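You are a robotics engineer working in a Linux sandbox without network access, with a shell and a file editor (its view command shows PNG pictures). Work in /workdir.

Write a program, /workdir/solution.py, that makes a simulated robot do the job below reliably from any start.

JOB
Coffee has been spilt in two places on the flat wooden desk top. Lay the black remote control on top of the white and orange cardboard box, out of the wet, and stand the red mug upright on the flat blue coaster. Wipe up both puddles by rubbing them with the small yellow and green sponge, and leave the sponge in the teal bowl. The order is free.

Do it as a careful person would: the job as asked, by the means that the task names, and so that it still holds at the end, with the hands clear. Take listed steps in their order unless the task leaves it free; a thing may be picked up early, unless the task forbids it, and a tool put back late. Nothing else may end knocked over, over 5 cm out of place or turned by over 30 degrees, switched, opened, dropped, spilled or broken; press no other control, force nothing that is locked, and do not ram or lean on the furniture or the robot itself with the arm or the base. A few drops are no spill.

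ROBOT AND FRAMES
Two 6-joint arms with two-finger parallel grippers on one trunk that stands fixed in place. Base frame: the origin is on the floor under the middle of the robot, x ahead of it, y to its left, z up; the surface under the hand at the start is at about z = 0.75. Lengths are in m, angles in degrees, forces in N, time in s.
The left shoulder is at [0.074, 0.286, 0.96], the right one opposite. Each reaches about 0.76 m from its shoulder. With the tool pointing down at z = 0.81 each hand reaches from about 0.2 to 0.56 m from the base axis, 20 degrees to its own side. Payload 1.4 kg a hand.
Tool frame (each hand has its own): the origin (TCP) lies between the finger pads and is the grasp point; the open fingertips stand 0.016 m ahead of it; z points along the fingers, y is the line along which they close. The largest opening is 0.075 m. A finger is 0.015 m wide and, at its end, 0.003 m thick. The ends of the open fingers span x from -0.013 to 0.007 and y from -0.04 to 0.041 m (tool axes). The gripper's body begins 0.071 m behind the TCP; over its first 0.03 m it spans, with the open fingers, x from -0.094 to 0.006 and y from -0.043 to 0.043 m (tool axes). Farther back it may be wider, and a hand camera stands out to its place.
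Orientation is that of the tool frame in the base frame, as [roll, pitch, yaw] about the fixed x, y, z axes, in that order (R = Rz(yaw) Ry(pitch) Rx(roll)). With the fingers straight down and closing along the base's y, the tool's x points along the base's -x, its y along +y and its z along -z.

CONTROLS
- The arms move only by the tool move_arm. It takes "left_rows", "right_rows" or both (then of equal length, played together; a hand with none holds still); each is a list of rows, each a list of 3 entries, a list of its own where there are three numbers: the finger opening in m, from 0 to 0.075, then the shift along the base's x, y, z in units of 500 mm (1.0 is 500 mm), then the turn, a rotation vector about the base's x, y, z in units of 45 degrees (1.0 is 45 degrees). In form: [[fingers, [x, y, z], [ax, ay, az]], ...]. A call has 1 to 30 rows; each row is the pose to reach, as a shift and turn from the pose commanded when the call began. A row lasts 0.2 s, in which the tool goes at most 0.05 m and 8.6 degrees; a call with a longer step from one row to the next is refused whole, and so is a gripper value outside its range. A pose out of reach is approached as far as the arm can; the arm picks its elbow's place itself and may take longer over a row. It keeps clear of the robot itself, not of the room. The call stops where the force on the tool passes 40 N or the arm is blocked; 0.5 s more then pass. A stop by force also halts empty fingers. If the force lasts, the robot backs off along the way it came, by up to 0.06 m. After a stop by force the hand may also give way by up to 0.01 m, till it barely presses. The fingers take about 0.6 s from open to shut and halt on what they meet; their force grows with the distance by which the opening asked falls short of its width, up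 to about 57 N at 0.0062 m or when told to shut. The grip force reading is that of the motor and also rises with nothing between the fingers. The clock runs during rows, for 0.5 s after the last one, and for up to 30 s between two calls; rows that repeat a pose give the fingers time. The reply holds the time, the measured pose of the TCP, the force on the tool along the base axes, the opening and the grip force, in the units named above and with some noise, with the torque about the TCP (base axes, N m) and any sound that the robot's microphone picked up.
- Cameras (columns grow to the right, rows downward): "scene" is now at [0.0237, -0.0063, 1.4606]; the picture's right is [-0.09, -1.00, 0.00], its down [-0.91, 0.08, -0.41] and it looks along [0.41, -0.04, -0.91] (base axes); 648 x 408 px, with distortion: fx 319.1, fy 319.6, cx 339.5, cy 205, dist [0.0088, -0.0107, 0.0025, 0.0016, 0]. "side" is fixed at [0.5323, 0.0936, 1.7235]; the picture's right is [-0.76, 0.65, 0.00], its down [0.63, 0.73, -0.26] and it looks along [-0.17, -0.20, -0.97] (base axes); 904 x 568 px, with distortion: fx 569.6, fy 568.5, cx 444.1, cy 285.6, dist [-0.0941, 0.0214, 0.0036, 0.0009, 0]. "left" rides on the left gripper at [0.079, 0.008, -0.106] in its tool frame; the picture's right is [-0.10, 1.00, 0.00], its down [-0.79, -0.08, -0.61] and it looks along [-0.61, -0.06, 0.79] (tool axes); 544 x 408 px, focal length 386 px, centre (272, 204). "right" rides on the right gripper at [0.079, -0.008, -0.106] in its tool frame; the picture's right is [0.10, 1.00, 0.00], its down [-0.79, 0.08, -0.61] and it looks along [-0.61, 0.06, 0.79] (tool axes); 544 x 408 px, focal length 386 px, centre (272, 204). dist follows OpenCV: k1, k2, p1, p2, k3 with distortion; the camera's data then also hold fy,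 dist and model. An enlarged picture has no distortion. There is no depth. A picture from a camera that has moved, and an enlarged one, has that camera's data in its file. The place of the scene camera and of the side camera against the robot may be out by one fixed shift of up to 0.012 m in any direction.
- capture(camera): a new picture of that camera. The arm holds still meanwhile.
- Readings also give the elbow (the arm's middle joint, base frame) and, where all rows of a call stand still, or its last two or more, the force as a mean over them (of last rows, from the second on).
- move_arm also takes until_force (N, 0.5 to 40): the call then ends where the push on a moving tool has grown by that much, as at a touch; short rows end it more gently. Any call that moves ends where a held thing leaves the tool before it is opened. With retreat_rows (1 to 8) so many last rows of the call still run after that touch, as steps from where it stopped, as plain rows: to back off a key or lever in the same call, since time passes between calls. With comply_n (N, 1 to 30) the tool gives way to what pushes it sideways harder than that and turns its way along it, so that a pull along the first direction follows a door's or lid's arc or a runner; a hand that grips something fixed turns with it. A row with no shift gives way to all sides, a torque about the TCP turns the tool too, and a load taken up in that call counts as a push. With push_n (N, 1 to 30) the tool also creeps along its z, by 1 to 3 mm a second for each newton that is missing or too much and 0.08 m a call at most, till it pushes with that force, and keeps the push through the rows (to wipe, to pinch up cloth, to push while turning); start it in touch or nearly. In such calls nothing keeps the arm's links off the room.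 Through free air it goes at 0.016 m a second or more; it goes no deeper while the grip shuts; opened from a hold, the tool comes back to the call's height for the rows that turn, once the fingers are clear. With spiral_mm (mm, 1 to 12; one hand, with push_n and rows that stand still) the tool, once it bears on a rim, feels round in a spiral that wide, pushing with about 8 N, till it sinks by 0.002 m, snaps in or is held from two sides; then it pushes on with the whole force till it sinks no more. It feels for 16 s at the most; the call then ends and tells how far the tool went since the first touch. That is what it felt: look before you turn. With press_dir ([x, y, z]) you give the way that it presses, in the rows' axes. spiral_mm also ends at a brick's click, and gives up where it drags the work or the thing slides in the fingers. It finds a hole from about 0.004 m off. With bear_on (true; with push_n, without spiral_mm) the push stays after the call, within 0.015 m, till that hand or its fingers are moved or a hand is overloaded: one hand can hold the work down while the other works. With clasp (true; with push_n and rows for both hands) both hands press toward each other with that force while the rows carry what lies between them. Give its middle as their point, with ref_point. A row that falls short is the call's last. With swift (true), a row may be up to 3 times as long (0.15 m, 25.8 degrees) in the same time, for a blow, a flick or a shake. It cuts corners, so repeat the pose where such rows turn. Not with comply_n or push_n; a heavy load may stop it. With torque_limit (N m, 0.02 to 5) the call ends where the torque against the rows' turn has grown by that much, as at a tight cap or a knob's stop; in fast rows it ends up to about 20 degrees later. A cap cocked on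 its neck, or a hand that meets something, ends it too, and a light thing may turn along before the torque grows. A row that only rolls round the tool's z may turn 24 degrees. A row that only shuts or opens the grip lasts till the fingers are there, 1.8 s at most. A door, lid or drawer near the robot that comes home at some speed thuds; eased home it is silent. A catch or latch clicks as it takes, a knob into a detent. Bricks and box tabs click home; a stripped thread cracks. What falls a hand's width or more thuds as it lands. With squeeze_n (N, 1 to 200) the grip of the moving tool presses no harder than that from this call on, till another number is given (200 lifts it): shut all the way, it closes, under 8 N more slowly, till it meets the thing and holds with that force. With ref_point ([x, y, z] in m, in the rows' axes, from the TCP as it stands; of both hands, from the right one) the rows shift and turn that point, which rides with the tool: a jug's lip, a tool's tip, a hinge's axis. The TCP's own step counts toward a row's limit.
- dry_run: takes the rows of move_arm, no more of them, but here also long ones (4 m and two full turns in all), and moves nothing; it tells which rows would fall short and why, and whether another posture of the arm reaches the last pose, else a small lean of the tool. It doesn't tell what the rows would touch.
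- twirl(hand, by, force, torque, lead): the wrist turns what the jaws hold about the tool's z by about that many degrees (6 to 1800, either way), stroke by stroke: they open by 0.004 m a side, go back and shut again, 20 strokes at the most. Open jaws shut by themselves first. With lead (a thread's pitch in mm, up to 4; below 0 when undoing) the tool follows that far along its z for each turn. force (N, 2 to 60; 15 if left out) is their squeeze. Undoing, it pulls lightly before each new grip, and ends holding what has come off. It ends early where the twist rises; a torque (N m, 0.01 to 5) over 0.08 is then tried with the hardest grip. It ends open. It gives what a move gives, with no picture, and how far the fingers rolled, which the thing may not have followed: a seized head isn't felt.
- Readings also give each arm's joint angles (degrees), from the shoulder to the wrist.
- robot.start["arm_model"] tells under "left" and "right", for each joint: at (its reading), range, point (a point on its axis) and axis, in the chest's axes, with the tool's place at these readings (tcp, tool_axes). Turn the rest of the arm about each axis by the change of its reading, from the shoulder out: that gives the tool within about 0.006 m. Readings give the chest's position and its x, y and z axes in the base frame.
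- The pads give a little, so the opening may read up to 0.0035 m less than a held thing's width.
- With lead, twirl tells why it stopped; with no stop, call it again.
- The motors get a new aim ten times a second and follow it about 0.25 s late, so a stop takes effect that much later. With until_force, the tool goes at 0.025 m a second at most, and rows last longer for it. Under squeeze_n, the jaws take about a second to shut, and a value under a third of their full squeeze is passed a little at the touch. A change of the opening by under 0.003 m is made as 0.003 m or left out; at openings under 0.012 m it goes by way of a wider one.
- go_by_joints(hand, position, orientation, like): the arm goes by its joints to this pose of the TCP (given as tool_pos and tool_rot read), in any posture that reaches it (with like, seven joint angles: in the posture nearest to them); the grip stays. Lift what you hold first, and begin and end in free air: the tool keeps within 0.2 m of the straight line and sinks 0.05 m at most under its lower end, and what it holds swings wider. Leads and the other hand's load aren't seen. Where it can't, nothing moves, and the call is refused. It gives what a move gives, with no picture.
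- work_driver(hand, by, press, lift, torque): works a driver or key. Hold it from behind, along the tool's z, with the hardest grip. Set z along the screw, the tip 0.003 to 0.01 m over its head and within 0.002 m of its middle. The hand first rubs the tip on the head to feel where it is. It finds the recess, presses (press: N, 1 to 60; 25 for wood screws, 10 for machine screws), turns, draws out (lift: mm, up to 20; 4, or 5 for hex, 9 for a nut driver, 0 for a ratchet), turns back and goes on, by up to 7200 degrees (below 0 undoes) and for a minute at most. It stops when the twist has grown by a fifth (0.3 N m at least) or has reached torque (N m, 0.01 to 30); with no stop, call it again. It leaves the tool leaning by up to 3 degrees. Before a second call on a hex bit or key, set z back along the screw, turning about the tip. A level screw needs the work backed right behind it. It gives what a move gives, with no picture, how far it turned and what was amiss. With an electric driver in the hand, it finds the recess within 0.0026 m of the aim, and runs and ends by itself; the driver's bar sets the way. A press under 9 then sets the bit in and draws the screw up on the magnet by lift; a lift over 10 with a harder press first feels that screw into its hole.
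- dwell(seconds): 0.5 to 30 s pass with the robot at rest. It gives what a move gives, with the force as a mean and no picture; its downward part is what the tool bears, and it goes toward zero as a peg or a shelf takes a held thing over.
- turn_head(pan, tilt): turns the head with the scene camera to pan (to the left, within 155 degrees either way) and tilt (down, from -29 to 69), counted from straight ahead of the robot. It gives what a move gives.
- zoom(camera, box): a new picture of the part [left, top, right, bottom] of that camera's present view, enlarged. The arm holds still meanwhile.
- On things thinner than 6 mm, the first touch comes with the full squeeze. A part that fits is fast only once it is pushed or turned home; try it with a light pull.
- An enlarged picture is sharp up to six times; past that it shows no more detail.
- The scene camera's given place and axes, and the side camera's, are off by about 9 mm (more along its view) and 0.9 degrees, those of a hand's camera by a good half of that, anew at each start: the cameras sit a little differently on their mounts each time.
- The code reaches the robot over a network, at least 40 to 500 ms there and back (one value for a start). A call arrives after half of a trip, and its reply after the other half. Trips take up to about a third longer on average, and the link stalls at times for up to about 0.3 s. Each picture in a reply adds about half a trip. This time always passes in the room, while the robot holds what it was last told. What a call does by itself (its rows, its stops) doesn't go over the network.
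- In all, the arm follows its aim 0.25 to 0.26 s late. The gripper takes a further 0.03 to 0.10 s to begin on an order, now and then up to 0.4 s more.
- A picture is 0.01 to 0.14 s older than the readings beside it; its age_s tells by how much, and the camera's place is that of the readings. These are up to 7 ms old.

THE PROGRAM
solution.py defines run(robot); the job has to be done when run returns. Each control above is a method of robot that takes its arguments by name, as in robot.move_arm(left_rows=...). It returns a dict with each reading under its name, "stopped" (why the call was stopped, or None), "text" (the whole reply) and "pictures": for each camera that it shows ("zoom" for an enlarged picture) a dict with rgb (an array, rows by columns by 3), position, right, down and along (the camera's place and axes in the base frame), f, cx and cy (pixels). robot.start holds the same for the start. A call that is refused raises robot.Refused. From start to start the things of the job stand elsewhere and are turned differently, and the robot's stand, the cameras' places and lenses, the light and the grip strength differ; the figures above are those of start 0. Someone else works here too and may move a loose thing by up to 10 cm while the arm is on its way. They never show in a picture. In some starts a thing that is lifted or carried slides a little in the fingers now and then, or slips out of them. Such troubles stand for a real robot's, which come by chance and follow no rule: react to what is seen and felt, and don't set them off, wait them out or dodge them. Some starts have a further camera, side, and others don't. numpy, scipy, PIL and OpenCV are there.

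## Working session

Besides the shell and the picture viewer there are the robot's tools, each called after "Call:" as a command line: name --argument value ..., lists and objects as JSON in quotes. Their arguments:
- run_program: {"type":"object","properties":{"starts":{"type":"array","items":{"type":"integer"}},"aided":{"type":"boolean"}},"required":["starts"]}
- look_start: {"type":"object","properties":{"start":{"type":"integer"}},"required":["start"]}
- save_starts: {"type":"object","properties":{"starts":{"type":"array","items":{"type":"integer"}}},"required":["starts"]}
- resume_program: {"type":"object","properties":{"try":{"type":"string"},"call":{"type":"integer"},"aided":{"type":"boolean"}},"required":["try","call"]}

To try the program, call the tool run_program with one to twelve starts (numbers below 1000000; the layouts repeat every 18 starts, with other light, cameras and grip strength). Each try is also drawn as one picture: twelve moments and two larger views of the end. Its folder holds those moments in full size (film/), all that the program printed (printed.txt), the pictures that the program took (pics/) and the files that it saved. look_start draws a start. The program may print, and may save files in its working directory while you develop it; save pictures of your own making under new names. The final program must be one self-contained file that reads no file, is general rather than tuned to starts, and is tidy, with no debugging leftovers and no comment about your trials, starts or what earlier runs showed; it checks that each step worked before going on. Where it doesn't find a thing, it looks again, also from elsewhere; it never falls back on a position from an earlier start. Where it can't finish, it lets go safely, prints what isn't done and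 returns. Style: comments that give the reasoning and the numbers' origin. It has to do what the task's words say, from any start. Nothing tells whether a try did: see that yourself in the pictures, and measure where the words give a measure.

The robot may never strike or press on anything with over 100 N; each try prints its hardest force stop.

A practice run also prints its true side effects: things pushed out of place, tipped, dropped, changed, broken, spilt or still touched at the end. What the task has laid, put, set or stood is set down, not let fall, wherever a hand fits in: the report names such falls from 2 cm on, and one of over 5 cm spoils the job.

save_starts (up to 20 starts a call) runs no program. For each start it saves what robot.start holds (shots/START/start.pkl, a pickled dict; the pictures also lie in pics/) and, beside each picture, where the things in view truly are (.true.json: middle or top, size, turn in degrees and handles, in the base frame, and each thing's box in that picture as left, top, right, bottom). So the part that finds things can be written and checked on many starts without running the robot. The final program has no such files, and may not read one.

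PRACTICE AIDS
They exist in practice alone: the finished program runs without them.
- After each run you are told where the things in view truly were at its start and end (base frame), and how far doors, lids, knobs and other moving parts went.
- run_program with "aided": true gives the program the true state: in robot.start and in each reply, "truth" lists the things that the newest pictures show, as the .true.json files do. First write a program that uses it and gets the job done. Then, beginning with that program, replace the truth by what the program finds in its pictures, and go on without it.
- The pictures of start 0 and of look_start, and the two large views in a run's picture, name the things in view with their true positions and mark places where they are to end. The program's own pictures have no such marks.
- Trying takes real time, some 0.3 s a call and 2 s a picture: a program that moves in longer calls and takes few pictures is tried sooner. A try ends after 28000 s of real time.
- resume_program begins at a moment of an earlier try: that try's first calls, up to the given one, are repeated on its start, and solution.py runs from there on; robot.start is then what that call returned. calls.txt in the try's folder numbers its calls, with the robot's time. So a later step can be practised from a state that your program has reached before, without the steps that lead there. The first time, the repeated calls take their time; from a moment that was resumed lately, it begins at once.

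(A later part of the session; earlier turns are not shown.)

```bash
cd /workdir; cat src/d_desk.py src/e_plan.py
```

```text
# ------------------------------------------------------------------------------ the desk

SURE = 0.4                     # a thing counts as found where this much of its outline is borne out


class Desk:
    """The things and the coffee, as the head's camera sees them."""

    def __init__(self, robot, arms):
        self.robot, self.arms = robot, arms
        self.nearer = 0.0      # how much nearer to the desk the camera is than it reads
        self.things = {}
        self.puddles = []      # each as points on the desk, as it was before any wiping
        self.face(0.0)

    def face(self, pan):
        self.robot.turn_head(pan=pan, tilt=58.0)
        self.whole = View(self.robot.capture(camera="scene")["pictures"]["scene"])

    def picture(self, middle, reach):
        """An enlarged picture of what lies within reach (m) of a point, with the arms marked."""
        half = reach * self.whole.scale(middle) * self.whole.size / self.whole.size[1]
        half = np.minimum(half, self.whole.size / 2)
        centre = np.clip(self.whole.project(middle), half, self.whole.size - half)
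        box = [int(round(edge)) for edge in np.r_[centre - half, centre + half]]
        view = View(self.robot.zoom(camera="scene", box=box)["pictures"]["zoom"])
        view.pos = view.pos + self.nearer * self.whole.axes[:, 2]
        for arm in self.arms:
            arm.hide_in(view)
        return view

    def overview(self):
        return self.picture(np.array([0.46, -0.02, DESK_Z]), 0.29)

    def calibrate(self):
        """The camera's distance is out by up to 2 cm, which the size of box and bowl shows."""
        view = self.overview()
        misses = []
        for shape, z in ((BOX, MAT_Z), (BOWL, DESK_Z)):
            thing = find(view, shape, z)
            if thing.support > SURE:
                sized = refine(view, thing, rise=0.02)[0]
                misses.append((sized.foot[2] - z) / -self.whole.axes[2, 2])
        self.nearer = float(np.clip(np.mean(misses), -0.03, 0.03)) if misses else 0.0

    def sight(self, view, skip=()):
        """All things that a picture shows, by name."""
        box = find(view, BOX, MAT_Z)
        found = {"box": box, "bowl": find(view, BOWL, DESK_Z), "wallet": find(view, WALLET, DESK_Z)}
        for name, shapes, z in (("mug", [MUG], MAT_Z), ("remote", [REMOTE], DESK_Z),
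                                ("sponge", [SPONGE, SPONGE_ON_EDGE], DESK_Z)):
            if name in skip:
                continue
            fits = [find(view, shape, z) for shape in shapes]
            if box.support > SURE:
                # Nothing can stand inside the box, and what stands on it looks a tenth larger.
                raised = [at_level(view, fit, box.top) for fit in fits if fit.support > 0]
                fits = ([fit for fit in fits if not box.covers(fit.foot)]
                        + [fit for fit in raised if box.covers(fit.foot)])
            found[name] = max(fits, key=lambda thing: thing.support, default=Thing(shapes[0], np.zeros(3)))
        found = {name: thing for name, thing in found.items() if thing.support > SURE}
        if "mug" in found:
            found["mug"] = find_handle(view, found["mug"])
        for name in ("box", "mug"):
            if name in found:
                view.hide(found[name].corners())
        coaster = find(view, COASTER, MAT_Z)
        if coaster.support > SURE:
            found["coaster"] = coaster
            if "mug" in found and found["mug"].foot[2] < coaster.top:
                mug = found["mug"]
                half = MUG.height / 2
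                foot = view.on_level(view.project(mug.foot + half * UP), coaster.top + half) - half * UP
                if coaster.covers(foot):
                    found["mug"] = replace(mug, foot=foot)
        return found

    def survey(self, view=None):
        """Look the desk over. What doesn't show keeps its last place; returns the names of what does."""
        found = self.sight(view or self.overview(), [arm.load.name for arm in self.arms if arm.load])
        self.things.update(found)
        return set(found)

    def has_moved(self, name):
        """Whether a new picture shows a thing gone from its place. While hidden it is taken to stay."""
        was = self.things[name]
        view = self.picture(was.foot, 0.14)
        for arm in self.arms:
            if arm.load:
                view.hide(arm.carried().shifted(-arm.offset).balls()[:, :3], 15)
        if name == "coaster":
            for other in {"box", "mug"} & set(self.things):
                view.hide(self.things[other].corners())
        if view.sees(view.project(outline(view, was)[0])).mean() < 0.3:
            return False
        fit = refine(view, was)[0]
        return fit.support < 0.3 or level_gap(fit.foot, was.foot) > 0.008

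    def bare(self, view):
        """The picture with all things marked, so that only the open desk is left."""
        for thing in self.things.values():
            view.hide(thing.balls()[:, :3], 4)
        return view

    def find_puddles(self):
        """The two patches of coffee colour that have pale wood all round them."""
        view = self.bare(self.overview())
        rated = []
        for patch in blobs(view, view.evidence("coffee"), DESK_Z, 4e-4, 0.015):
            ring = view.project(patch.mean(axis=0) + (np.ptp(patch, axis=0).max() / 2 + 0.012)
                                * np.array([along(yaw) for yaw in range(0, 360, 10)]))
            wood = view.sees(ring) & (pick(view.sat, ring) < 0.4) & (pick(view.val, ring) > 0.3)
            if wood.mean() > 0.5:
                rated.append((wood.mean() * len(patch), patch))
        self.puddles = [patch for _, patch in sorted(rated, key=lambda entry: -entry[0])[:2]]

    def still_wet(self, puddle):
        """The points round a puddle's place that show coffee, down to a thin film."""
        middle = puddle.mean(axis=0)
        view = self.bare(self.picture(middle, 0.09))
        near = view.cover(puddle, int(0.03 * view.scale(middle))) > 0
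        patches = blobs(view, view.evidence("coffee") * near, DESK_Z, 8e-6)
        return np.vstack(patches + [np.zeros((0, 3))])


# ------------------------------------------------------------------------------ finding room

# The robot's own black platform ends at x = 0.15 and stands up to 0.12 m above the desk.
PLATFORM = Thing(Shape("", 0.60, 0.96, 0.12, 0.001), np.array([-0.15, 0.0, DESK_Z]))

# Where a hand looks from before it takes a thing. First from so far behind and above its grasp
# that the thing shows whole, then from the height at which the fingertips are just over it.
LOOKS = {"mug": ((0.04, 0.055), 0.040), "remote": ((0.09, 0.090), 0.035), "sponge": ((0.04, 0.080), 0.036)}


def holds_for(name, thing):
    """The ways to take a thing, each with what speaks against it (0 is best)."""
    shape = thing.shape
    if name == "mug":
        # It is wider than the fingers open, so they pinch its wall just under the rim. The coaster
        # is only reached with the hand leaning far forward, which also keeps the wrist under the
        # microphone. Held by its left wall, the mug stays in view of the head.
        return [(Hold(name, shape, np.array([-0.003, -side * 0.037, 0.010 - shape.height]), yaw, tilt, 0.05),
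                 (50 - tilt) / 100 + 0.3 * (side < 0))
                for side in (1, -1) for tilt in (50, 42, 34) for yaw in range(0, 360, 10)]
    # The others are taken across the middle. At a tilt of 25 the hand's camera sees them best.
    if name == "remote":       # fingertips 3 mm off the desk; a narrow opening fits in beside the box
        depth, openings = TIP_DROP + 0.003, (0.068, 0.060, 0.053)
    else:                      # by its upper 23 mm, so that the fingertips stay clear while it rubs
        depth, openings = TIP_DROP + shape.height - 0.023, (OPEN,)
    return [(Hold(name, shape, -depth * UP, yaw, tilt, opening), abs(tilt - 25) / 100 + 12 * (openings[0] - opening))
            for yaw in (0, 180) for tilt in range(5, 45, 5) for opening in openings]


class Planner:
    """Rates poses of one arm among the things as they now stand, all in that arm's own readings."""

    def __init__(self, arm, desk, without=()):
        self.arm = arm
        without = set(without) | ({arm.load.name} if arm.load else set())
        self.obstacles = [PLATFORM] + [thing.shifted(arm.offset) for name, thing in desk.things.items()
                                       if name not in without]

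    def room(self, pose, width, hold=None):
        """Least distance of the hand, and of what it holds, from the obstacles."""
        balls = np.vstack(self.arm.body(pose, width) + ((hold.thing_at(pose).balls(),) if hold else ()))
        return min((thing.gap(balls[:, :3]) - balls[:, 3]).min() for thing in self.obstacles)

    def rate(self, pose, width, hold=None):
        """1 with 2 cm of room and 15 degrees to spare in every joint; under 0 it can't be done.

        The hand's model is generous, so up to 5 mm of overlap mean a brush at the worst.
        """
        reach = self.arm.posture(pose)[0] / 15
        return reach if reach < 0 else min(reach, (self.room(pose, width, hold) + 0.005) / 0.025, 1.0)

    def grasp_pose(self, hold, thing):
        return hold.pose_for(thing.foot, self.arm.facing(thing.foot, thing.yaw - hold.yaw))

    def rate_grasp(self, hold, thing):
        pose = self.grasp_pose(hold, thing)
        rating = self.rate(pose, hold.opening)
        if rating > 0 and thing.shape is MUG:
            rating = min(rating, thing.handle_gap(self.arm.body(pose, hold.opening)[0][:, :3]).min() / 0.02)
        return rating

    def look_pose(self, grasp, back, up, width):
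        """A pose behind and above a grasp, less far behind where there is no room for it."""
        poses = [grasp.shifted(up * UP - share * back * along(grasp.heading)) for share in (1, 0.7, 0.4, 0)]
        return next((pose for pose in poses if self.rate(pose, width) > 0.7), poses[-1])

    def best_place(self, hold, foot, yaw=None):
        """The best pose to set a held thing down at a place, lying along yaw if given: (rating, pose)."""
        own = bearing(foot - self.arm.base)
        if yaw is None:
            headings = [(own + off, abs(off + 5) / 300) for off in range(-65, 60, 10)]
        else:
            headings = [(self.arm.facing(foot, yaw + end + off - hold.yaw), abs(off) / 40)
                        for end in (0, 180) for off in (0, -10, 10, -20, 20, -30, 30)]
        best = (-np.inf, None)
        for heading, against in headings:
            pose = hold.pose_for(foot, heading)
            rating = min(self.rate(pose, hold.opening, hold), self.arm.posture(pose.shifted(0.06 * UP))[0] / 8)
            if rating > 0 and rating - against > best[0]:
                best = (rating - against, pose)
        return best

    def way_to(self, end, margin):
        """Poses that lead to the end: straight where there is room, else over at the lowest clear height."""
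        arm, start = self.arm, self.arm.pose
        for level in np.arange(min(start.pos[2], end.pos[2]), 1.02, 0.005):
            a, b = start.at_height(max(level, start.pos[2])), end.at_height(max(level, end.pos[2]))
            if all(self.room(arm.between(a, b, share), arm.width, arm.load) > margin
                   for share in np.linspace(0, 1, 17)):
                break
        return [a] * bool(level > start.pos[2]) + [b] + [end] * bool(level > end.pos[2])

    def strokes(self, hold, wet):
        """Poses for rubbing a wet patch: from side to side, working back toward the robot.

        Pushed ahead, the sponge digs in, as the wrist gives way downward; sideways it slides.
        It trails the aim by up to 15 mm, so its middle is sent right to the patch's sides.
        """
        middle = (wet.min(axis=0) + wet.max(axis=0)) / 2
        best = (-np.inf, None)
        for off in range(-60, 61, 15):
            heading = bearing(middle - self.arm.base) + off
            frame = turn(heading * UP)
            own = (wet - middle) @ frame
            low, high = own.min(axis=0), own.max(axis=0)
            ahead = (low[0] + high[0]) / 2 + max((high[0] - low[0]) / 2 - 0.025, 0.008) * np.linspace(1, -1, 7)
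            sides = (low[1] + high[1]) / 2 + max((high[1] - low[1]) / 2 + 0.005, 0.028) * (-1.0) ** np.arange(7)
            poses, cut = [], 0.0
            for spot in np.c_[ahead, sides, np.zeros(7)] @ frame.T:
                # A stroke is cut short where it would come within 1 cm of something.
                for share in np.linspace(1, 0, 11):
                    pose = hold.pose_for(middle + share * spot, heading)
                    if self.rate(pose, self.arm.width, hold) > 0.6:
                        break
                poses.append(pose)
                cut += 1 - share
            rating = min(self.rate(pose, self.arm.width, hold) for pose in poses) - cut - abs(off) / 200
            if rating > best[0]:
                best = (rating, poses)
        return best[1]
```

```bash
cd /workdir; cat src/f_job.py; cat dev/mk.sh dev/build.sh dev/z_dev.py dev/rec.py dev/tl.py dev/show.py; ls runs dev
```

```text
# ------------------------------------------------------------------------------ the job

SPONGE_SQUEEZE = 0.62          # share of its width that the sponge is squeezed to: about 8 N


class Job:
    def __init__(self, robot):
        self.left, self.right = self.arms = [Arm(robot, side) for side in ("left", "right")]
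        for arm in self.arms:
            shots = [(View(robot.start["pictures"][arm.side]), arm.pos, arm.axes)]
            arm.move(self.parked(arm), 0.045)
            arm.calibrate(shots + [(arm.take(), arm.pos, arm.axes)])
        self.desk = Desk(robot, self.arms)
        self.desk.calibrate()
        self.seen = set()
        self.dry = False

    @staticmethod
    def parked(arm):
        """High up at its own side, where it is out of the head's view."""
        return Pose(np.array([0.24, 0.43 * arm.outward, 1.0]), 30 * arm.outward, 0.0)

    def planner(self, arm, *without):
        return Planner(arm, self.desk, without)

    def travel(self, arm, end):
        """Go to a pose clear of everything. A load goes gently and as low as it can."""
        if not arm.load:
            arm.drop_trim()
        for pose in self.planner(arm).way_to(end, 0.014 if arm.load else 0.02):
            arm.move(pose, 0.02 if arm.load else 0.035)
            self.check_load(arm)

    def check_load(self, arm):
        if arm.load and not arm.holds():
            raise Setback(f"the {arm.load.name} has slipped out of the fingers")

    # -- taking and setting down

    def choose_hold(self, arm, name, rate_goal):
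        """The hold that suits both the grasp and what has to be done with the thing afterwards."""
        thing = self.desk.things[name].shifted(arm.offset)
        planner = self.planner(arm, name)
        rated = [(planner.rate_grasp(hold, thing), against, hold) for hold, against in holds_for(name, thing)]
        best, best_rating = None, -np.inf
        for grasp, against, hold in sorted(rated, key=lambda entry: entry[1] - entry[0]):
            if grasp > 0 and grasp - against > best_rating:
                rating = min(grasp, rate_goal(hold)) - against
                if rating > best_rating:
                    best, best_rating = hold, rating
        if best is None:
            raise Setback(f"there is no way to take the {name} where it has to go")
        return best

    def take(self, arm, hold):
        """Close in on a thing by the hand's camera, grip it and lift it."""
        name = hold.name
        planner = self.planner(arm, name)
        thing = self.desk.things[name].shifted(arm.offset)
        level = thing.foot[2]
        far, near = LOOKS[name]
        arm.opening = hold.opening
        self.travel(arm, self.planner(arm).look_pose(planner.grasp_pose(hold, thing), *far, hold.opening))
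        if self.desk.has_moved(name):
            raise Setback(f"the {name} has been moved")
        view = arm.look()
        thing, lean = refine(view, search(view, thing, 0.036, [thing.yaw]), rise=0.005, lean=3.0, pivot=arm.pos)
        if thing.support < SURE:
            raise Setback(f"the {arm.side} hand doesn't find the {name}")
        arm.move(planner.grasp_pose(hold, thing).shifted(near * UP), 0.015)
        arm.trim_pos = (arm.pose.pos - arm.pos) * (1, 1, 0.5)
        # From so near only part of the thing shows, so the first look's findings are kept to.
        thing = refine(arm.look(lean), thing, slack=0.004, rise=0.002, lean=0.7, pivot=arm.pos)[0]
        if thing.support < SURE or abs(thing.foot[2] - level) > 0.012:
            raise Setback(f"the {name} isn't under the fingers")
        arm.offset = (thing.foot - self.desk.things[name].foot) * (1, 1, 0)
        arm.sink(planner.grasp_pose(hold, thing))
        arm.set_opening(SPONGE_SQUEEZE * thing.shape.width if name == "sponge" else 0.0)
        # The fingers read about 8 mm on the mug's wall and 42 mm on the remote.
        if not arm.holds() or abs(arm.width - {"mug": 0.008, "remote": 0.042}.get(name, arm.opening)) > 0.006:
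            raise Setback(f"the fingers didn't close properly on the {name}")
        arm.load, arm.taken_from = hold, self.desk.things.pop(name)
        arm.drop_trim()
        arm.move(arm.pose.shifted(0.045 * UP), 0.012)
        arm.settle(0.004, 1)       # the mug's weight pulls the hand 2 cm down and 4 degrees round
        self.check_load(arm)

    def miss(self, arm, goal):
        """How far the held thing has to go to be over a point, with both seen in one picture."""
        view = self.desk.picture(goal + 0.04 * UP, 0.14)
        fit = seek(view, arm.carried().shifted(-arm.offset), 0.028, 15.0)
        return (goal - fit.foot) * (1, 1, 0) if fit.support > SURE else np.zeros(3)

    def set_on(self, arm, name, rise, lengthwise=False):
        """Set the held thing on the middle of another, whose bearing face is rise above its foot."""
        for _ in range(3):
            base = self.desk.things[name]
            goal = base.foot + rise * UP
            down = self.planner(arm, name).best_place(arm.load, goal + arm.offset, base.yaw if lengthwise else None)[1]
            if down is None:
                raise Setback(f"the {name} is out of reach")
            self.travel(arm, down.shifted((base.top - goal[2] + 0.045) * UP))
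            if not self.desk.has_moved(name):
                break
            if name not in self.desk.survey():
                raise Setback(f"the {name} has been moved")
        else:
            raise Setback(f"the {name} doesn't stay put")
        # The mug has the least room for error, and is the one thing that the hand doesn't hide.
        by_sight = arm.load.name == "mug"
        for height in (0.028, 0.012):
            spot = arm.pos + self.miss(arm, goal) if by_sight else down.pos
            arm.trim_pos = arm.trim_pos + (arm.pose.pos - arm.pos) * (1, 1, 0.5)
            arm.move(replace(down, pos=spot).at_height(down.pos[2] + height), 0.01)
            self.check_load(arm)
        self.land(arm, down.pos[2])
        self.let_go(arm)

    def land(self, arm, height):
        """Lower the held thing until it is felt to bear, near the height where it should."""
        if not arm.touch_down(height - 0.012):
            raise Setback(f"nothing bears the {arm.load.name}")
        self.check_load(arm)
        arm.relax(0.004)

    def let_go(self, arm):
        self.desk.things[arm.load.name] = arm.carried().shifted(-arm.offset)
        arm.set_opening(arm.load.opening)
        arm.load = None
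        arm.move(arm.pose.shifted(0.065 * UP), 0.015)

    def put_aside(self, arm):
        """Set the held thing down on the free place nearest to where it was taken."""
        self.desk.survey()
        planner = self.planner(arm)
        grid = np.arange(-0.12, 0.121, 0.02)
        home = np.r_[arm.taken_from.foot[:2], MAT_Z] + arm.offset
        for shift in sorted((np.array([x, y, 0.0]) for x in grid if x > -0.03 for y in grid), key=np.linalg.norm):
            rating, down = planner.best_place(arm.load, home + shift)
            if rating > 0.3:
                self.travel(arm, down.shifted(0.035 * UP))
                arm.move(down.shifted(0.012 * UP), 0.01)
                self.land(arm, down.pos[2])
                self.let_go(arm)
                return
        raise Setback(f"there is no free place for the {arm.load.name}")

    def clear_away(self, arm):
        """Bring a hand from wherever it is back to its side, empty."""
        if arm.load and not arm.holds():
            arm.load = None
        if arm.load:
            arm.move(arm.pose.shifted(0.04 * UP), 0.015)
            self.put_aside(arm)
        parked = self.parked(arm)
        if np.linalg.norm(arm.pos - parked.pos) > 0.03:
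            arm.drop_trim()
            if arm.opening < arm.width + 0.003 and arm.holds():
                arm.set_opening(min(arm.width + 0.035, OPEN))
            # At this height the hand passes over anything, even the mug on the box.
            arm.move(arm.pose.at_height(max(arm.pose.pos[2], 0.93)), 0.025)
            arm.opening = OPEN
            arm.move(parked, 0.04)

    # -- the steps

    def move_onto(self, name, base_name, lengthwise):
        arm, base = self.left, self.desk.things[base_name]
        goal = base.foot + base.shape.height * UP + arm.offset
        planner = self.planner(arm, name, base_name)
        self.take(arm, self.choose_hold(
            arm, name, lambda hold: planner.best_place(hold, goal, base.yaw if lengthwise else None)[0]))
        self.set_on(arm, base_name, base.shape.height, lengthwise)

    def use_sponge(self):
        arm, desk = self.right, self.desk
        # The strokes reach up to 4 cm beyond a puddle's middle.
        places = [puddle.mean(axis=0) for puddle in desk.puddles]
        places = [place + 0.04 * along(bearing(place - arm.base)) for place in places]
        places.append(desk.things["bowl"].foot)
        planner = self.planner(arm, *desk.things)
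        self.take(arm, self.choose_hold(
            arm, "sponge", lambda hold: min(planner.best_place(hold, place + arm.offset)[0] for place in places)))
        if not self.dry:
            self.wipe_up(arm)
        self.set_on(arm, "bowl", 0.006)

    def wipe_up(self, arm):
        """Rub wherever the head sees coffee, until it sees none."""
        # From here the hand hides neither the puddles nor the bowl.
        aside = arm.load.pose_for(np.array([0.33, -0.36, DESK_Z + 0.07]), -10.0)
        for _ in range(5):
            self.travel(arm, aside)
            self.desk.survey()
            patches = [patch for patch in map(self.desk.still_wet, self.desk.puddles) if len(patch)]
            if not patches:
                self.dry = len(self.desk.puddles) == 2
                return
            for patch in patches:
                self.rub(arm, patch + arm.offset)

    def rub(self, arm, wet):
        poses = self.planner(arm).strokes(arm.load, wet)
        level = poses[0].pos[2]
        self.travel(arm, poses[0].shifted(0.035 * UP))
        arm.drop_trim()
        arm.move(poses[0].shifted(0.014 * UP), 0.01)
        # Any lower than this and the fingertips would catch on the wood.
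        arm.touch_down(level - 0.005)
        level = arm.pose.pos[2]
        for pose in poses[1:]:
            arm.move(pose.at_height(level), 0.016)
            self.check_load(arm)
            if level_gap(arm.pos, pose.pos) > 0.028:       # it sticks: press less
                level += 0.003
        arm.move(replace(arm.pose, pos=arm.pos + 0.04 * UP), 0.015)

    # -- what is left to do

    def look_over(self):
        """Survey the desk, and look from elsewhere for what doesn't show."""
        desk, wanted = self.desk, {"mug", "coaster", "remote", "box", "sponge", "bowl"}
        self.seen = desk.survey()
        if not desk.puddles:
            desk.find_puddles()

    def undone(self):
        """The steps that the latest survey shows not to be done: (words, things needed, action)."""
        things = self.desk.things

        def rests_on(name, base, within):
            return ({name, base} <= self.seen and level_gap(things[name].foot, things[base].foot) < within
                    and (base == "bowl" or things[name].foot[2] > things[base].top - 0.003))

        steps = []
        if not rests_on("mug", "coaster", 0.014):
            steps.append(("standing the mug on the coaster", {"mug", "coaster"},
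                          lambda: self.move_onto("mug", "coaster", False)))
        if not rests_on("remote", "box", 0.025):
            steps.append(("laying the remote on the box", {"remote", "box"},
                          lambda: self.move_onto("remote", "box", True)))
        if not self.dry or not rests_on("sponge", "bowl", 0.035):
            steps.append(("leaving the sponge in the bowl" if self.dry else "wiping up the coffee",
                          {"sponge", "bowl"}, self.use_sponge))
        return steps

    def work(self):
        tries = Counter()
        while True:
            self.look_over()
            steps = [step for step in self.undone() if step[1] <= self.seen and tries[step[0]] < 3]
            if not steps:
                return
            words, _, action = steps[0]
            tries[words] += 1
            try:
                action()
            except Setback as setback:
                print(f"While {words}: {setback}.")
            for arm in self.arms:
                self.clear_away(arm)


def run(robot):
    job = Job(robot)
    job.work()
    left = [words for words, _, _ in job.undone()]
    print("Not done: " + "; ".join(left) + "." if left else "All is done.")
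#!/bin/bash
cd /workdir; bash dev/build.sh; cat dev/sol.py dev/rec.py dev/z_dev.py > solution.py; python3 -m py_compile solution.py; date
#!/bin/bash
cd /workdir; cat src/[a-y]_*.py > dev/sol.py


_run=run
def run(robot):
    robot=Rec(robot)
    try: _run(robot)
    finally: robot.save()


# ---- development only
import pickle
class Rec:
    def __init__(s,robot): s._r=robot; s.start=robot.start; s.Refused=robot.Refused; s.log=[('start',{},robot.start)]
    def __getattr__(s,name):
        f=getattr(s._r,name)
        def call(**kw):
            r=f(**kw); s.log.append((name,kw,r))
            if r.get('stopped'): print('  STOP',r['time'],r['stopped'][:70])
            return r
        return call
    def note(s,*a): s.log.append(('note',{},a))
    def save(s): pickle.dump(s.log,open('log.pkl','wb'))
def true_thing(T,name):
    key={'mug':'mug','coaster':'printed coaster','box':'thermal box','remote':'remote control','bowl':'food bowl','sponge':'sponge'}[name]
    t=[t for t in T if t['name']==key][0]; c=np.array(t['centre'],float); shape=globals()[name.upper()]
    if name=='sponge':
        k=np.array(t['corners'])[:,:2]; e=[k[1]-k[0],k[2]-k[1]]; e=max(e,key=np.linalg.norm)
        return Thing(shape,np.r_[c[:2],c[2]-0.016],bearing(e))
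    yaw=t['yaw']+(90 if name=='remote' else 0); c[2]=t['foot_top_z'][0]
    if name=='mug': c=c-0.019*along(yaw)
    return Thing(shape,c,yaw)
def mm(v): return np.round(np.array(v)*1000,1)
import sys; from common import *
run=sys.argv[1]; L=pickle.load(open(f'/workdir/runs/{run}/log.pkl','rb')); a=int(sys.argv[2]); b=int(sys.argv[3])
aim={s:np.array(L[0][2][s+'_tool_pos']) for s in('left','right')}; last={}
short={'mug':'mug','remote control':'rem','sponge':'spo','thermal box':'box','printed coaster':'coa','food bowl':'bowl','leather wallet':'wal'}
for i,(n,k,r) in enumerate(L):
    out=''
    if n=='move_arm':
        s='left' if 'left_rows' in k else 'right'; rows=k[s+'_rows']; p=np.array(r[s+'_tool_pos']); aim[s]=aim[s]+0.5*np.array(rows[-1][1])
        R=Rot.from_euler('xyz',r[s+'_tool_rot'],degrees=True).as_matrix()
        out=f"{r['time']:.0f}s {s[0]} n{len(rows)} {p.round(3)} lag{((p-aim[s])*1000).round().astype(int)} h{np.degrees(np.arctan2(R[1,1],R[0,1]))-90:.0f} t{np.degrees(np.arccos(-R[2,2])):.0f} w{r[s+'_width']*1000:.1f} g{r[s+'_gripper_force']:.0f} F{np.round(r[s+'_force']).astype(int)} {(r['stopped'] or '')[:60]}"
        ex=[l for l in r['text'].split('\n') if not l.startswith(('left','right','chest','head','time','stopped'))]
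        if ex: out+=str(ex)
        if r['stopped']: aim[s]=p
    elif n in('capture','zoom'): out=n[0]+':'+k['camera']
    else: out=n
    for t in (r.get('truth') or []) if isinstance(r,dict) else []:
        if t['name'] in short:
            v=(tuple(t['centre']),t.get('yaw'),t.get('tilt'))
            if last.get(t['name'])!=v: out+=f" {short[t['name']]}{list(v[0])},{v[1]},{v[2]}"; last[t['name']]=v
    if a<=i<=b: print(i,out)
import sys; from common import *
run=sys.argv[1]; L=pickle.load(open(f'/workdir/runs/{run}/log.pkl','rb'))
idx=[i for i,(n,k,r) in enumerate(L) if n in('capture','zoom')]
sel=eval(sys.argv[2]) if len(sys.argv)>2 else idx
cols=int(sys.argv[3]) if len(sys.argv)>3 else 3
sc=float(sys.argv[4]) if len(sys.argv)>4 else 1
print(idx)
ims=[cv2.resize(list(L[i][2]['pictures'].values())[0]['rgb'],None,fx=sc,fy=sc,interpolation=cv2.INTER_AREA) for i in sel]
sheet(ims,cols,'/workdir/dev/a.png',sel)
dev:
a.png
b.png
build.sh
colstat.py
common.py
expA.py
fingerfit.py
kin.py
mk.sh
probe_head.py
rec.py
show.py
sol.py
t1.py
t2.py
t3.py
t4.py
t5.py
t6.py
t7.py
t8.py
tl.py
z_dev.py

runs:
002_start0
003_start0
004_start0
005_start0
005_start14
005_start9
006_start0
007_start0
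008_start0
008_start14
008_start3
008_start9
```

```bash
cd /workdir/dev; python3 tl.py 008_start3 0 75; cat ../runs/008_start3/printed.txt; ls ../runs/008_start3 ../runs/008_start3/film; cat common.py
```

```text
0 start rem[0.49, 0.05, 0.76],-90.0,0 box[0.482, 0.183, 0.783],86.0,0 mug[0.352, 0.247, 0.8],-56.0,0 coa[0.61, 0.15, 0.76],-176.0,0 spo[0.361, -0.19, 0.766],None,None bowl[0.505, -0.214, 0.771],7.0,0
1 2s l n7 [0.242 0.431 0.998] lag[ 2  1 -2] h30 t0 w75.0 g0 F[ 1  0 -1] 
2 c:left
3 5s r n10 [ 0.241 -0.431  1.   ] lag[ 1 -1  0] h-30 t0 w75.0 g0 F[2 0 1] 
4 c:right
5 turn_head
6 c:scene
7 z:scene
8 z:scene
9 z:scene
10 14s l n15 [0.346 0.326 0.893] lag[-2  1  0] h-56 t50 w50.1 g0 F[-5 -3 -2] 
11 z:scene
12 c:left
13 16s l n6 [0.383 0.259 0.872] lag[3 1 5] h-56 t50 w50.1 g0 F[-1  0  2] 
14 c:left
15 18s l n3 [0.379 0.258 0.927] lag[-1  1 -3] h-56 t50 w50.1 g0 F[ 1  0 -3] 
16 21s l n15 [0.24  0.429 1.   ] lag[ 0 -1  0] h30 t1 w75.0 g0 F[-4 -4 -3] 
17 z:scene
18 27s l n15 [0.346 0.325 0.893] lag[-3  0  0] h-56 t50 w50.1 g0 F[-3 -4 -1] 
19 z:scene
20 c:left
21 29s l n3 [0.372 0.295 0.882] lag[ 2 -1  3] h-56 t51 w50.1 g0 F[3 2 1] 
22 c:left
23 30s l n1 [0.374 0.296 0.87 ] lag[ 1 -1  2] h-56 t51 w50.1 g0 F[0 1 2] 
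24 31s l n1 [0.377 0.297 0.864] lag[ 1 -1  4] h-56 t51 w50.1 g0 F[-2  1  3] 
25 32s l n1 [0.377 0.296 0.855] lag[ 2 -1  3] h-56 t51 w50.1 g0 F[-1  2  2] 
26 32s l n1 [0.377 0.296 0.847] lag[2 0 4] h-56 t51 w50.1 g0 F[0 1 2] 
27 33s l n1 [0.376 0.296 0.839] lag[2 0 4] h-56 t51 w50.1 g0 F[0 0 2] 
28 34s l n2 [0.376 0.295 0.839] lag[ 1 -1  4] h-56 t50 w5.2 g60 F[0 1 3]  mug[0.346, 0.257, 0.804],-73.0,7
29 36s l n4 [0.369 0.297 0.873] lag[ -8   1 -11] h-56 t48 w4.9 g60 F[-1 -1 -6]  mug[0.342, 0.262, 0.831],-73.0,3
30 37s l n1 [0.377 0.299 0.882] lag[ -7   3 -12] h-56 t49 w4.9 g60 F[ 0  0 -5]  mug[0.352, 0.266, 0.839],-73.0,3
31 38s l n2 [0.378 0.299 0.911] lag[ -7   4 -13] h-56 t49 w4.9 g60 F[-4 -2 -5]  mug[0.352, 0.266, 0.868],-73.0,3
32 42s l n14 [0.631 0.209 0.926] lag[-9  6  2] h-20 t52 w0.0 g46 F[0 1 0] stopped in row 14 (left hand): the held thing left the tool; mug[0.644, 0.213, 0.788],-80.0,89
33 42s l n1 [0.63  0.209 0.925] lag[-1  0 -5] h-20 t52 w0.0 g46 F[-3  0 -2] 
34 45s l n12 [0.244 0.429 1.001] lag[ 4 -1  1] h30 t0 w74.7 g0 F[4 2 3] 
35 z:scene
36 51s l n13 [0.403 0.069 0.86 ] lag[-4  2  1] h1 t24 w59.7 g0 F[-3  2  1]  wal[0.663, -0.037, 0.757],None,None
37 z:scene
38 c:left
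39 53s l n8 [0.494 0.065 0.8  ] lag[-3  0  2] h-1 t25 w59.7 g0 F[-8  3  1] 
40 c:left
41 54s l n1 [0.502 0.06  0.79 ] lag[-2  0  3] h-1 t25 w59.7 g0 F[-8  5  1] 
42 55s l n1 [0.504 0.057 0.787] lag[ 5 -4  9] h-1 t26 w59.7 g0 F[ 3 -1  1] 
43 56s l n1 [0.503 0.054 0.778] lag[ 10 -10  12] h-1 t27 w59.5 g0 F[ 5 -4  2] 
44 57s l n1 [0.504 0.051 0.777] lag[ 17 -20  23] h-2 t29 w59.4 g0 F[ 5 -7  4]  rem[0.49, 0.049, 0.76],-90.0,0
45 58s l n2 [0.503 0.054 0.773] lag[ 16 -16  19] h-2 t29 w41.2 g60 F[ 2 -2  5]  rem[0.49, 0.044, 0.761],-91.0,3
46 60s l n4 [0.487 0.065 0.791] lag[-10   4 -17] h-2 t23 w41.2 g60 F[ 1 -1 -4]  rem[0.471, 0.056, 0.776],-91.0,6
47 60s l n1 [0.499 0.058 0.81 ] lag[ -8   2 -16] h-1 t25 w41.2 g60 F[ 3 -1 -5]  rem[0.484, 0.049, 0.796],-91.0,4
48 62s l n2 [0.501 0.058 0.845] lag[ -7   2 -15] h-1 t25 w41.2 g60 F[ 0  0 -2]  rem[0.485, 0.048, 0.831],-91.0,4
49 66s l n16 [0.495 0.19  0.891] lag[-3  1 -3] h-93 t25 w41.0 g58 F[-4 -1 -2]  rem[0.494, 0.197, 0.876],180.0,7
50 z:scene rem[0.494, 0.197, 0.876],179.0,7
51 67s l n2 [0.491 0.194 0.87 ] lag[0 1 0] h-93 t25 w41.0 g59 F[ 5 -1  0]  rem[0.49, 0.201, 0.855],180.0,7
52 68s l n2 [0.488 0.194 0.851] lag[1 1 2] h-93 t26 w41.0 g58 F[ 0 -2  0]  rem[0.488, 0.202, 0.836],180.0,7
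53 69s l n1 [0.487 0.194 0.846] lag[-1  1  1] h-93 t25 w41.0 g58 F[0 0 1]  rem[0.486, 0.202, 0.831],180.0,7
54 70s l n1 [0.488 0.194 0.843] lag[0 1 2] h-93 t26 w41.0 g58 F[-1  0  2]  rem[0.487, 0.202, 0.828],180.0,7
55 70s l n1 [0.488 0.193 0.842] lag[1 0 5] h-93 t26 w41.0 g59 F[ 3 -1  3]  rem[0.488, 0.2, 0.827],180.0,7
56 71s l n1 [0.488 0.192 0.841] lag[ 1 -1  8] h-93 t26 w41.0 g59 F[1 1 3]  rem[0.489, 0.2, 0.826],180.0,7 mug[0.644, 0.213, 0.788],-81.0,89
57 72s l n1 [0.489 0.191 0.841] lag[ 1 -1  4] h-93 t26 w41.0 g59 F[-9  2  0]  rem[0.489, 0.2, 0.825],180.0,6
58 73s l n2 [0.489 0.191 0.841] lag[ 1 -1  4] h-93 t25 w59.9 g0 F[-5  1  1]  rem[0.489, 0.2, 0.823],180.0,0
59 75s l n5 [0.485 0.192 0.893] lag[-3  0 -9] h-93 t25 w59.9 g0 F[ 1  0 -3] 
60 76s l n2 [0.486 0.192 0.921] lag[-2  0 -9] h-93 t25 w59.9 g0 F[ 0  1 -2] 
61 80s l n18 [0.243 0.43  0.998] lag[ 3  1 -2] h30 t0 w74.9 g0 F[4 2 2] 
62 z:scene
63 z:scene
64 z:scene
65 89s r n9 [ 0.325 -0.186  0.858] lag[2 2 3] h16 t30 w75.0 g0 F[ 1 -1  3] 
66 z:scene
67 c:right
68 91s r n4 [ 0.36  -0.185  0.812] lag[-3  1 -2] h13 t29 w75.0 g0 F[-4  0  2] 
69 c:right
70 92s r n1 [ 0.366 -0.191  0.807] lag[-3  0 -1] h12 t29 w75.0 g0 F[-2  1  0] 
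71 93s r n1 [ 0.369 -0.188  0.804] lag[ 3 -1  4] h12 t30 w75.0 g0 F[ 1 -1  2] 
72 94s r n1 [ 0.361 -0.188  0.794] lag[ 2 -1  2] h12 t30 w75.0 g0 F[ 0 -1  2] 
73 95s r n1 [ 0.362 -0.186  0.785] lag[2 0 2] h12 t30 w75.0 g0 F[ 1 -1  1] 
74 95s r n1 [ 0.362 -0.187  0.777] lag[1 1 1] h12 t30 w75.0 g0 F[1 1 2] 
75 96s r n2 [ 0.363 -0.187  0.777] lag[2 1 1] h12 t30 w39.6 g8 F[0 1 2] stopped in row 2 (right hand): the held thing left the tool; spo[0.361, -0.19, 0.767],None,None
While standing the mug on the coaster: the mug isn't under the fingers.
  STOP 41.6 stopped in row 14 (left hand): the held thing left the tool; the comma
While standing the mug on the coaster: the left arm was stopped: stopped in row 14 (left hand): the held thing left the tool; the commanded pose is now the measured one.
While laying the remote on the box: there is no way to take the remote where it has to go.
While laying the remote on the box: there is no way to take the remote where it has to go.
  STOP 96.5 stopped in row 2 (right hand): the held thing left the tool; the comma
Not done: standing the mug on the coaster; laying the remote on the box.
../runs/008_start3:
calls.txt
film
film.png
log.pkl
pics
printed.txt
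solution.py

../runs/008_start3/film:
00_0s.png
01_7s.png
02_27s.png
03_38s.png
04_56s.png
05_67s.png
06_89s.png
07_102s.png
08_121s.png
09_135s.png
10_159s.png
11_174s.png
import pickle, json, glob, os, numpy as np, cv2
def load(s): return pickle.load(open(f'/workdir/shots/{s}/start.pkl','rb'))
def truth(s):
    T={}
    for f in glob.glob(f'/workdir/shots/{s}/pics/*.true.json'):
        for t in json.load(open(f))['things']: T.setdefault(t['name'],t)
    return T
def sheet(ims,cols,path,labels=None):
    h=max(i.shape[0] for i in ims); w=max(i.shape[1] for i in ims)
    rows=(len(ims)+cols-1)//cols
    out=np.zeros((rows*h,cols*w,3),np.uint8)
    for k,i in enumerate(ims):
        i=np.ascontiguousarray(i).copy()
        if labels: cv2.putText(i,str(labels[k]),(4,18),0,0.6,(255,255,0),2)
        r,c=divmod(k,cols); out[r*h:r*h+i.shape[0],c*w:c*w+i.shape[1]]=i
    cv2.imwrite(path,out[...,::-1])
from scipy.spatial.transform import Rotation as Rot
from scipy.optimize import least_squares
np.set_printoptions(precision=4,suppress=True,linewidth=170)
def cam(p):
    K=np.array([[p['f'],0,p['cx']],[0,p.get('fy',p['f']),p['cy']],[0,0,1.]])
    return K,np.array(p.get('dist',np.zeros(5)),float),Rot.from_matrix(np.array([p['right'],p['down'],p['along']]).T).as_matrix(),np.array(p['position'],float)
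def ray(p,uv):
    K,D,R,c=cam(p); n=cv2.undistortPoints(np.array(uv,float).reshape(-1,1,2),K,D).reshape(-1,2)
    return c,np.c_[n,np.ones(len(n))]@R.T
def proj(p,X,R=None,c=None):
    K,D,R0,c0=cam(p); R=R0 if R is None else R; c=c0 if c is None else c
    return cv2.projectPoints((np.array(X,float).reshape(-1,3)-c)@R,np.zeros(3),np.zeros(3),K,D)[0].reshape(-1,2)
def true_thing(S,T,name):
    key={'mug':'mug','coaster':'printed coaster','box':'thermal box','remote':'remote control','bowl':'food bowl','sponge':'sponge'}[name]
    t=T[key]; c=np.array(t['centre'],float); shape=getattr(S,name.upper())
    if name=='sponge':
        k=np.array(t['corners'])[:,:2]; e=[k[1]-k[0],k[2]-k[1]]; e=max(e,key=np.linalg.norm)
        return S.Thing(shape,np.r_[c[:2],c[2]-0.016],S.bearing(e))
    yaw=t['yaw']+(90 if name=='remote' else 0); c[2]=t['foot_top_z'][0]
    if name=='mug': c=c-0.019*S.along(yaw)
    return S.Thing(shape,c,yaw)
def draw(S,view,things,im=None,lean=None,pivot=None,col=(255,0,255)):
    im=(255*(view.rgb/255.)**0.7).astype(np.uint8) if im is None else im
    for t in things:
        P=S.outline(view,t)[0]
        if t.shape is S.MUG: P=np.vstack([P,t.handle()])
        if lean is not None: P=(P-pivot)@S.turn(lean)+pivot
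        for q in view.project(P):
            if np.abs(q).max()<5000: cv2.circle(im,(int(round(q[0])),int(round(q[1]))),1,col,-1)
    return im
```

View /workdir/start0/pics/000_scene.png

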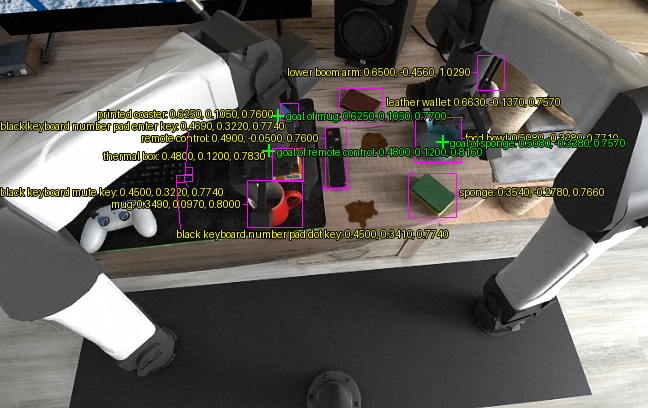

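View /workdir/runs/008_start3/film.png

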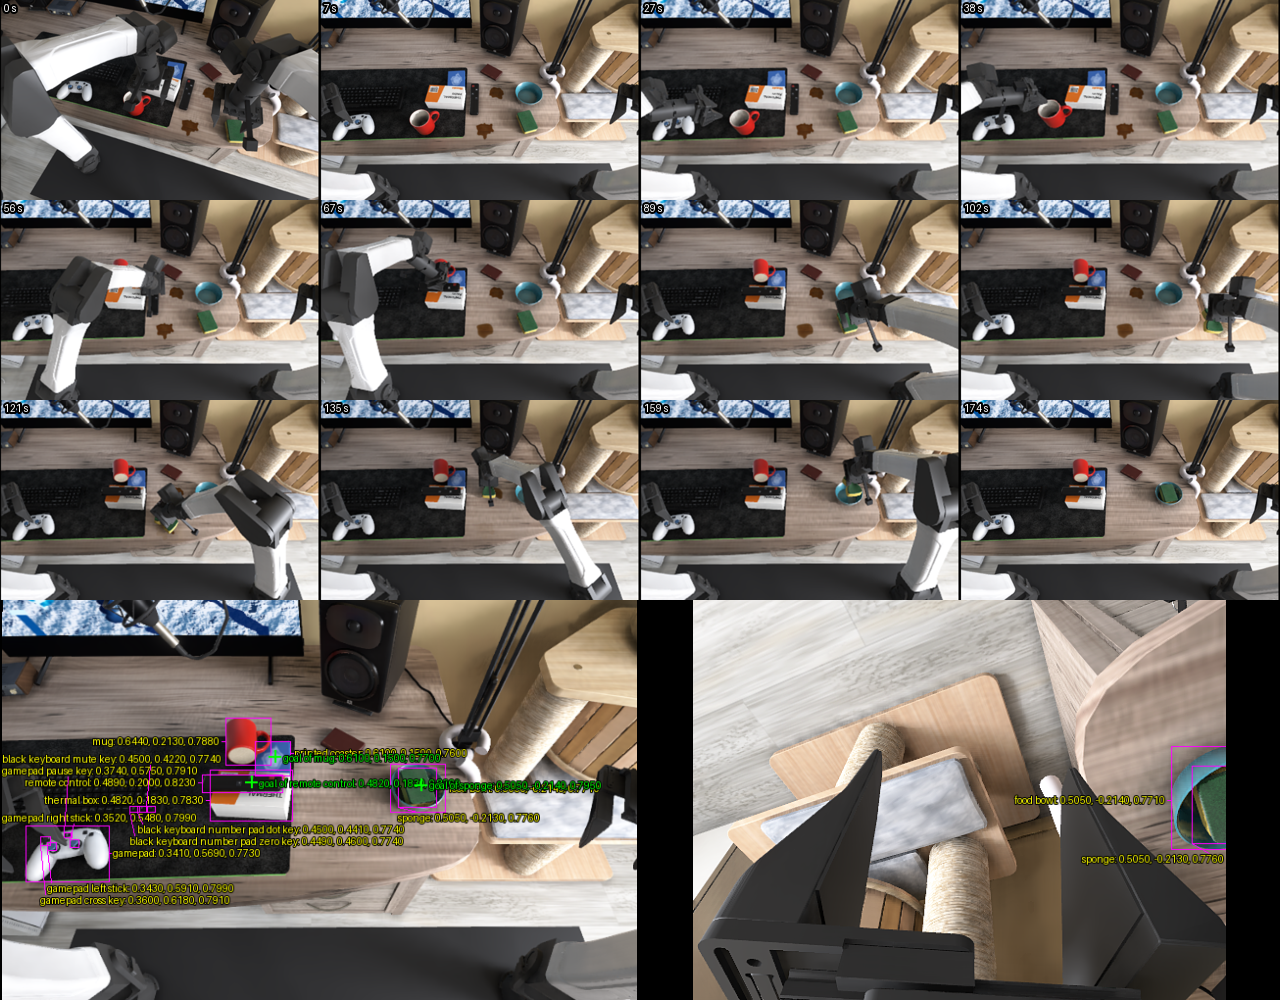

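```bash
cd /workdir/dev; python3 show.py 008_start3 "[9,11,12,14,17,19,20,22,35]" 3 0.8; cat ../runs/008_start3/calls.txt | head -40
```

```text
[2, 4, 6, 7, 8, 9, 11, 12, 14, 17, 19, 20, 22, 35, 37, 38, 40, 50, 62, 63, 64, 66, 67, 69, 80, 81, 82, 116, 117, 118, 120, 133]
1 2.0 s move_arm
2 2.1 s capture
3 5.3 s move_arm
4 5.4 s capture
5 7.3 s turn_head
6 7.4 s capture
7 7.5 s zoom
8 8.0 s zoom
9 10.1 s zoom
10 13.9 s move_arm
11 14.0 s zoom
12 14.2 s capture
13 16.1 s move_arm
14 16.2 s capture
15 17.5 s move_arm
16 21.3 s move_arm
17 21.4 s zoom
18 27.2 s move_arm
19 27.4 s zoom
20 27.5 s capture
21 28.9 s move_arm
22 29.0 s capture
23 29.9 s move_arm
24 30.7 s move_arm
25 31.5 s move_arm
26 32.3 s move_arm
27 33.1 s move_arm
28 34.5 s move_arm
29 35.9 s move_arm
30 36.7 s move_arm
31 37.8 s move_arm
32 41.6 s move_arm
33 42.4 s move_arm
34 45.4 s move_arm
35 45.5 s zoom
36 50.7 s move_arm
37 50.8 s zoom
38 51.0 s capture
39 53.2 s move_arm
40 53.3 s capture
```

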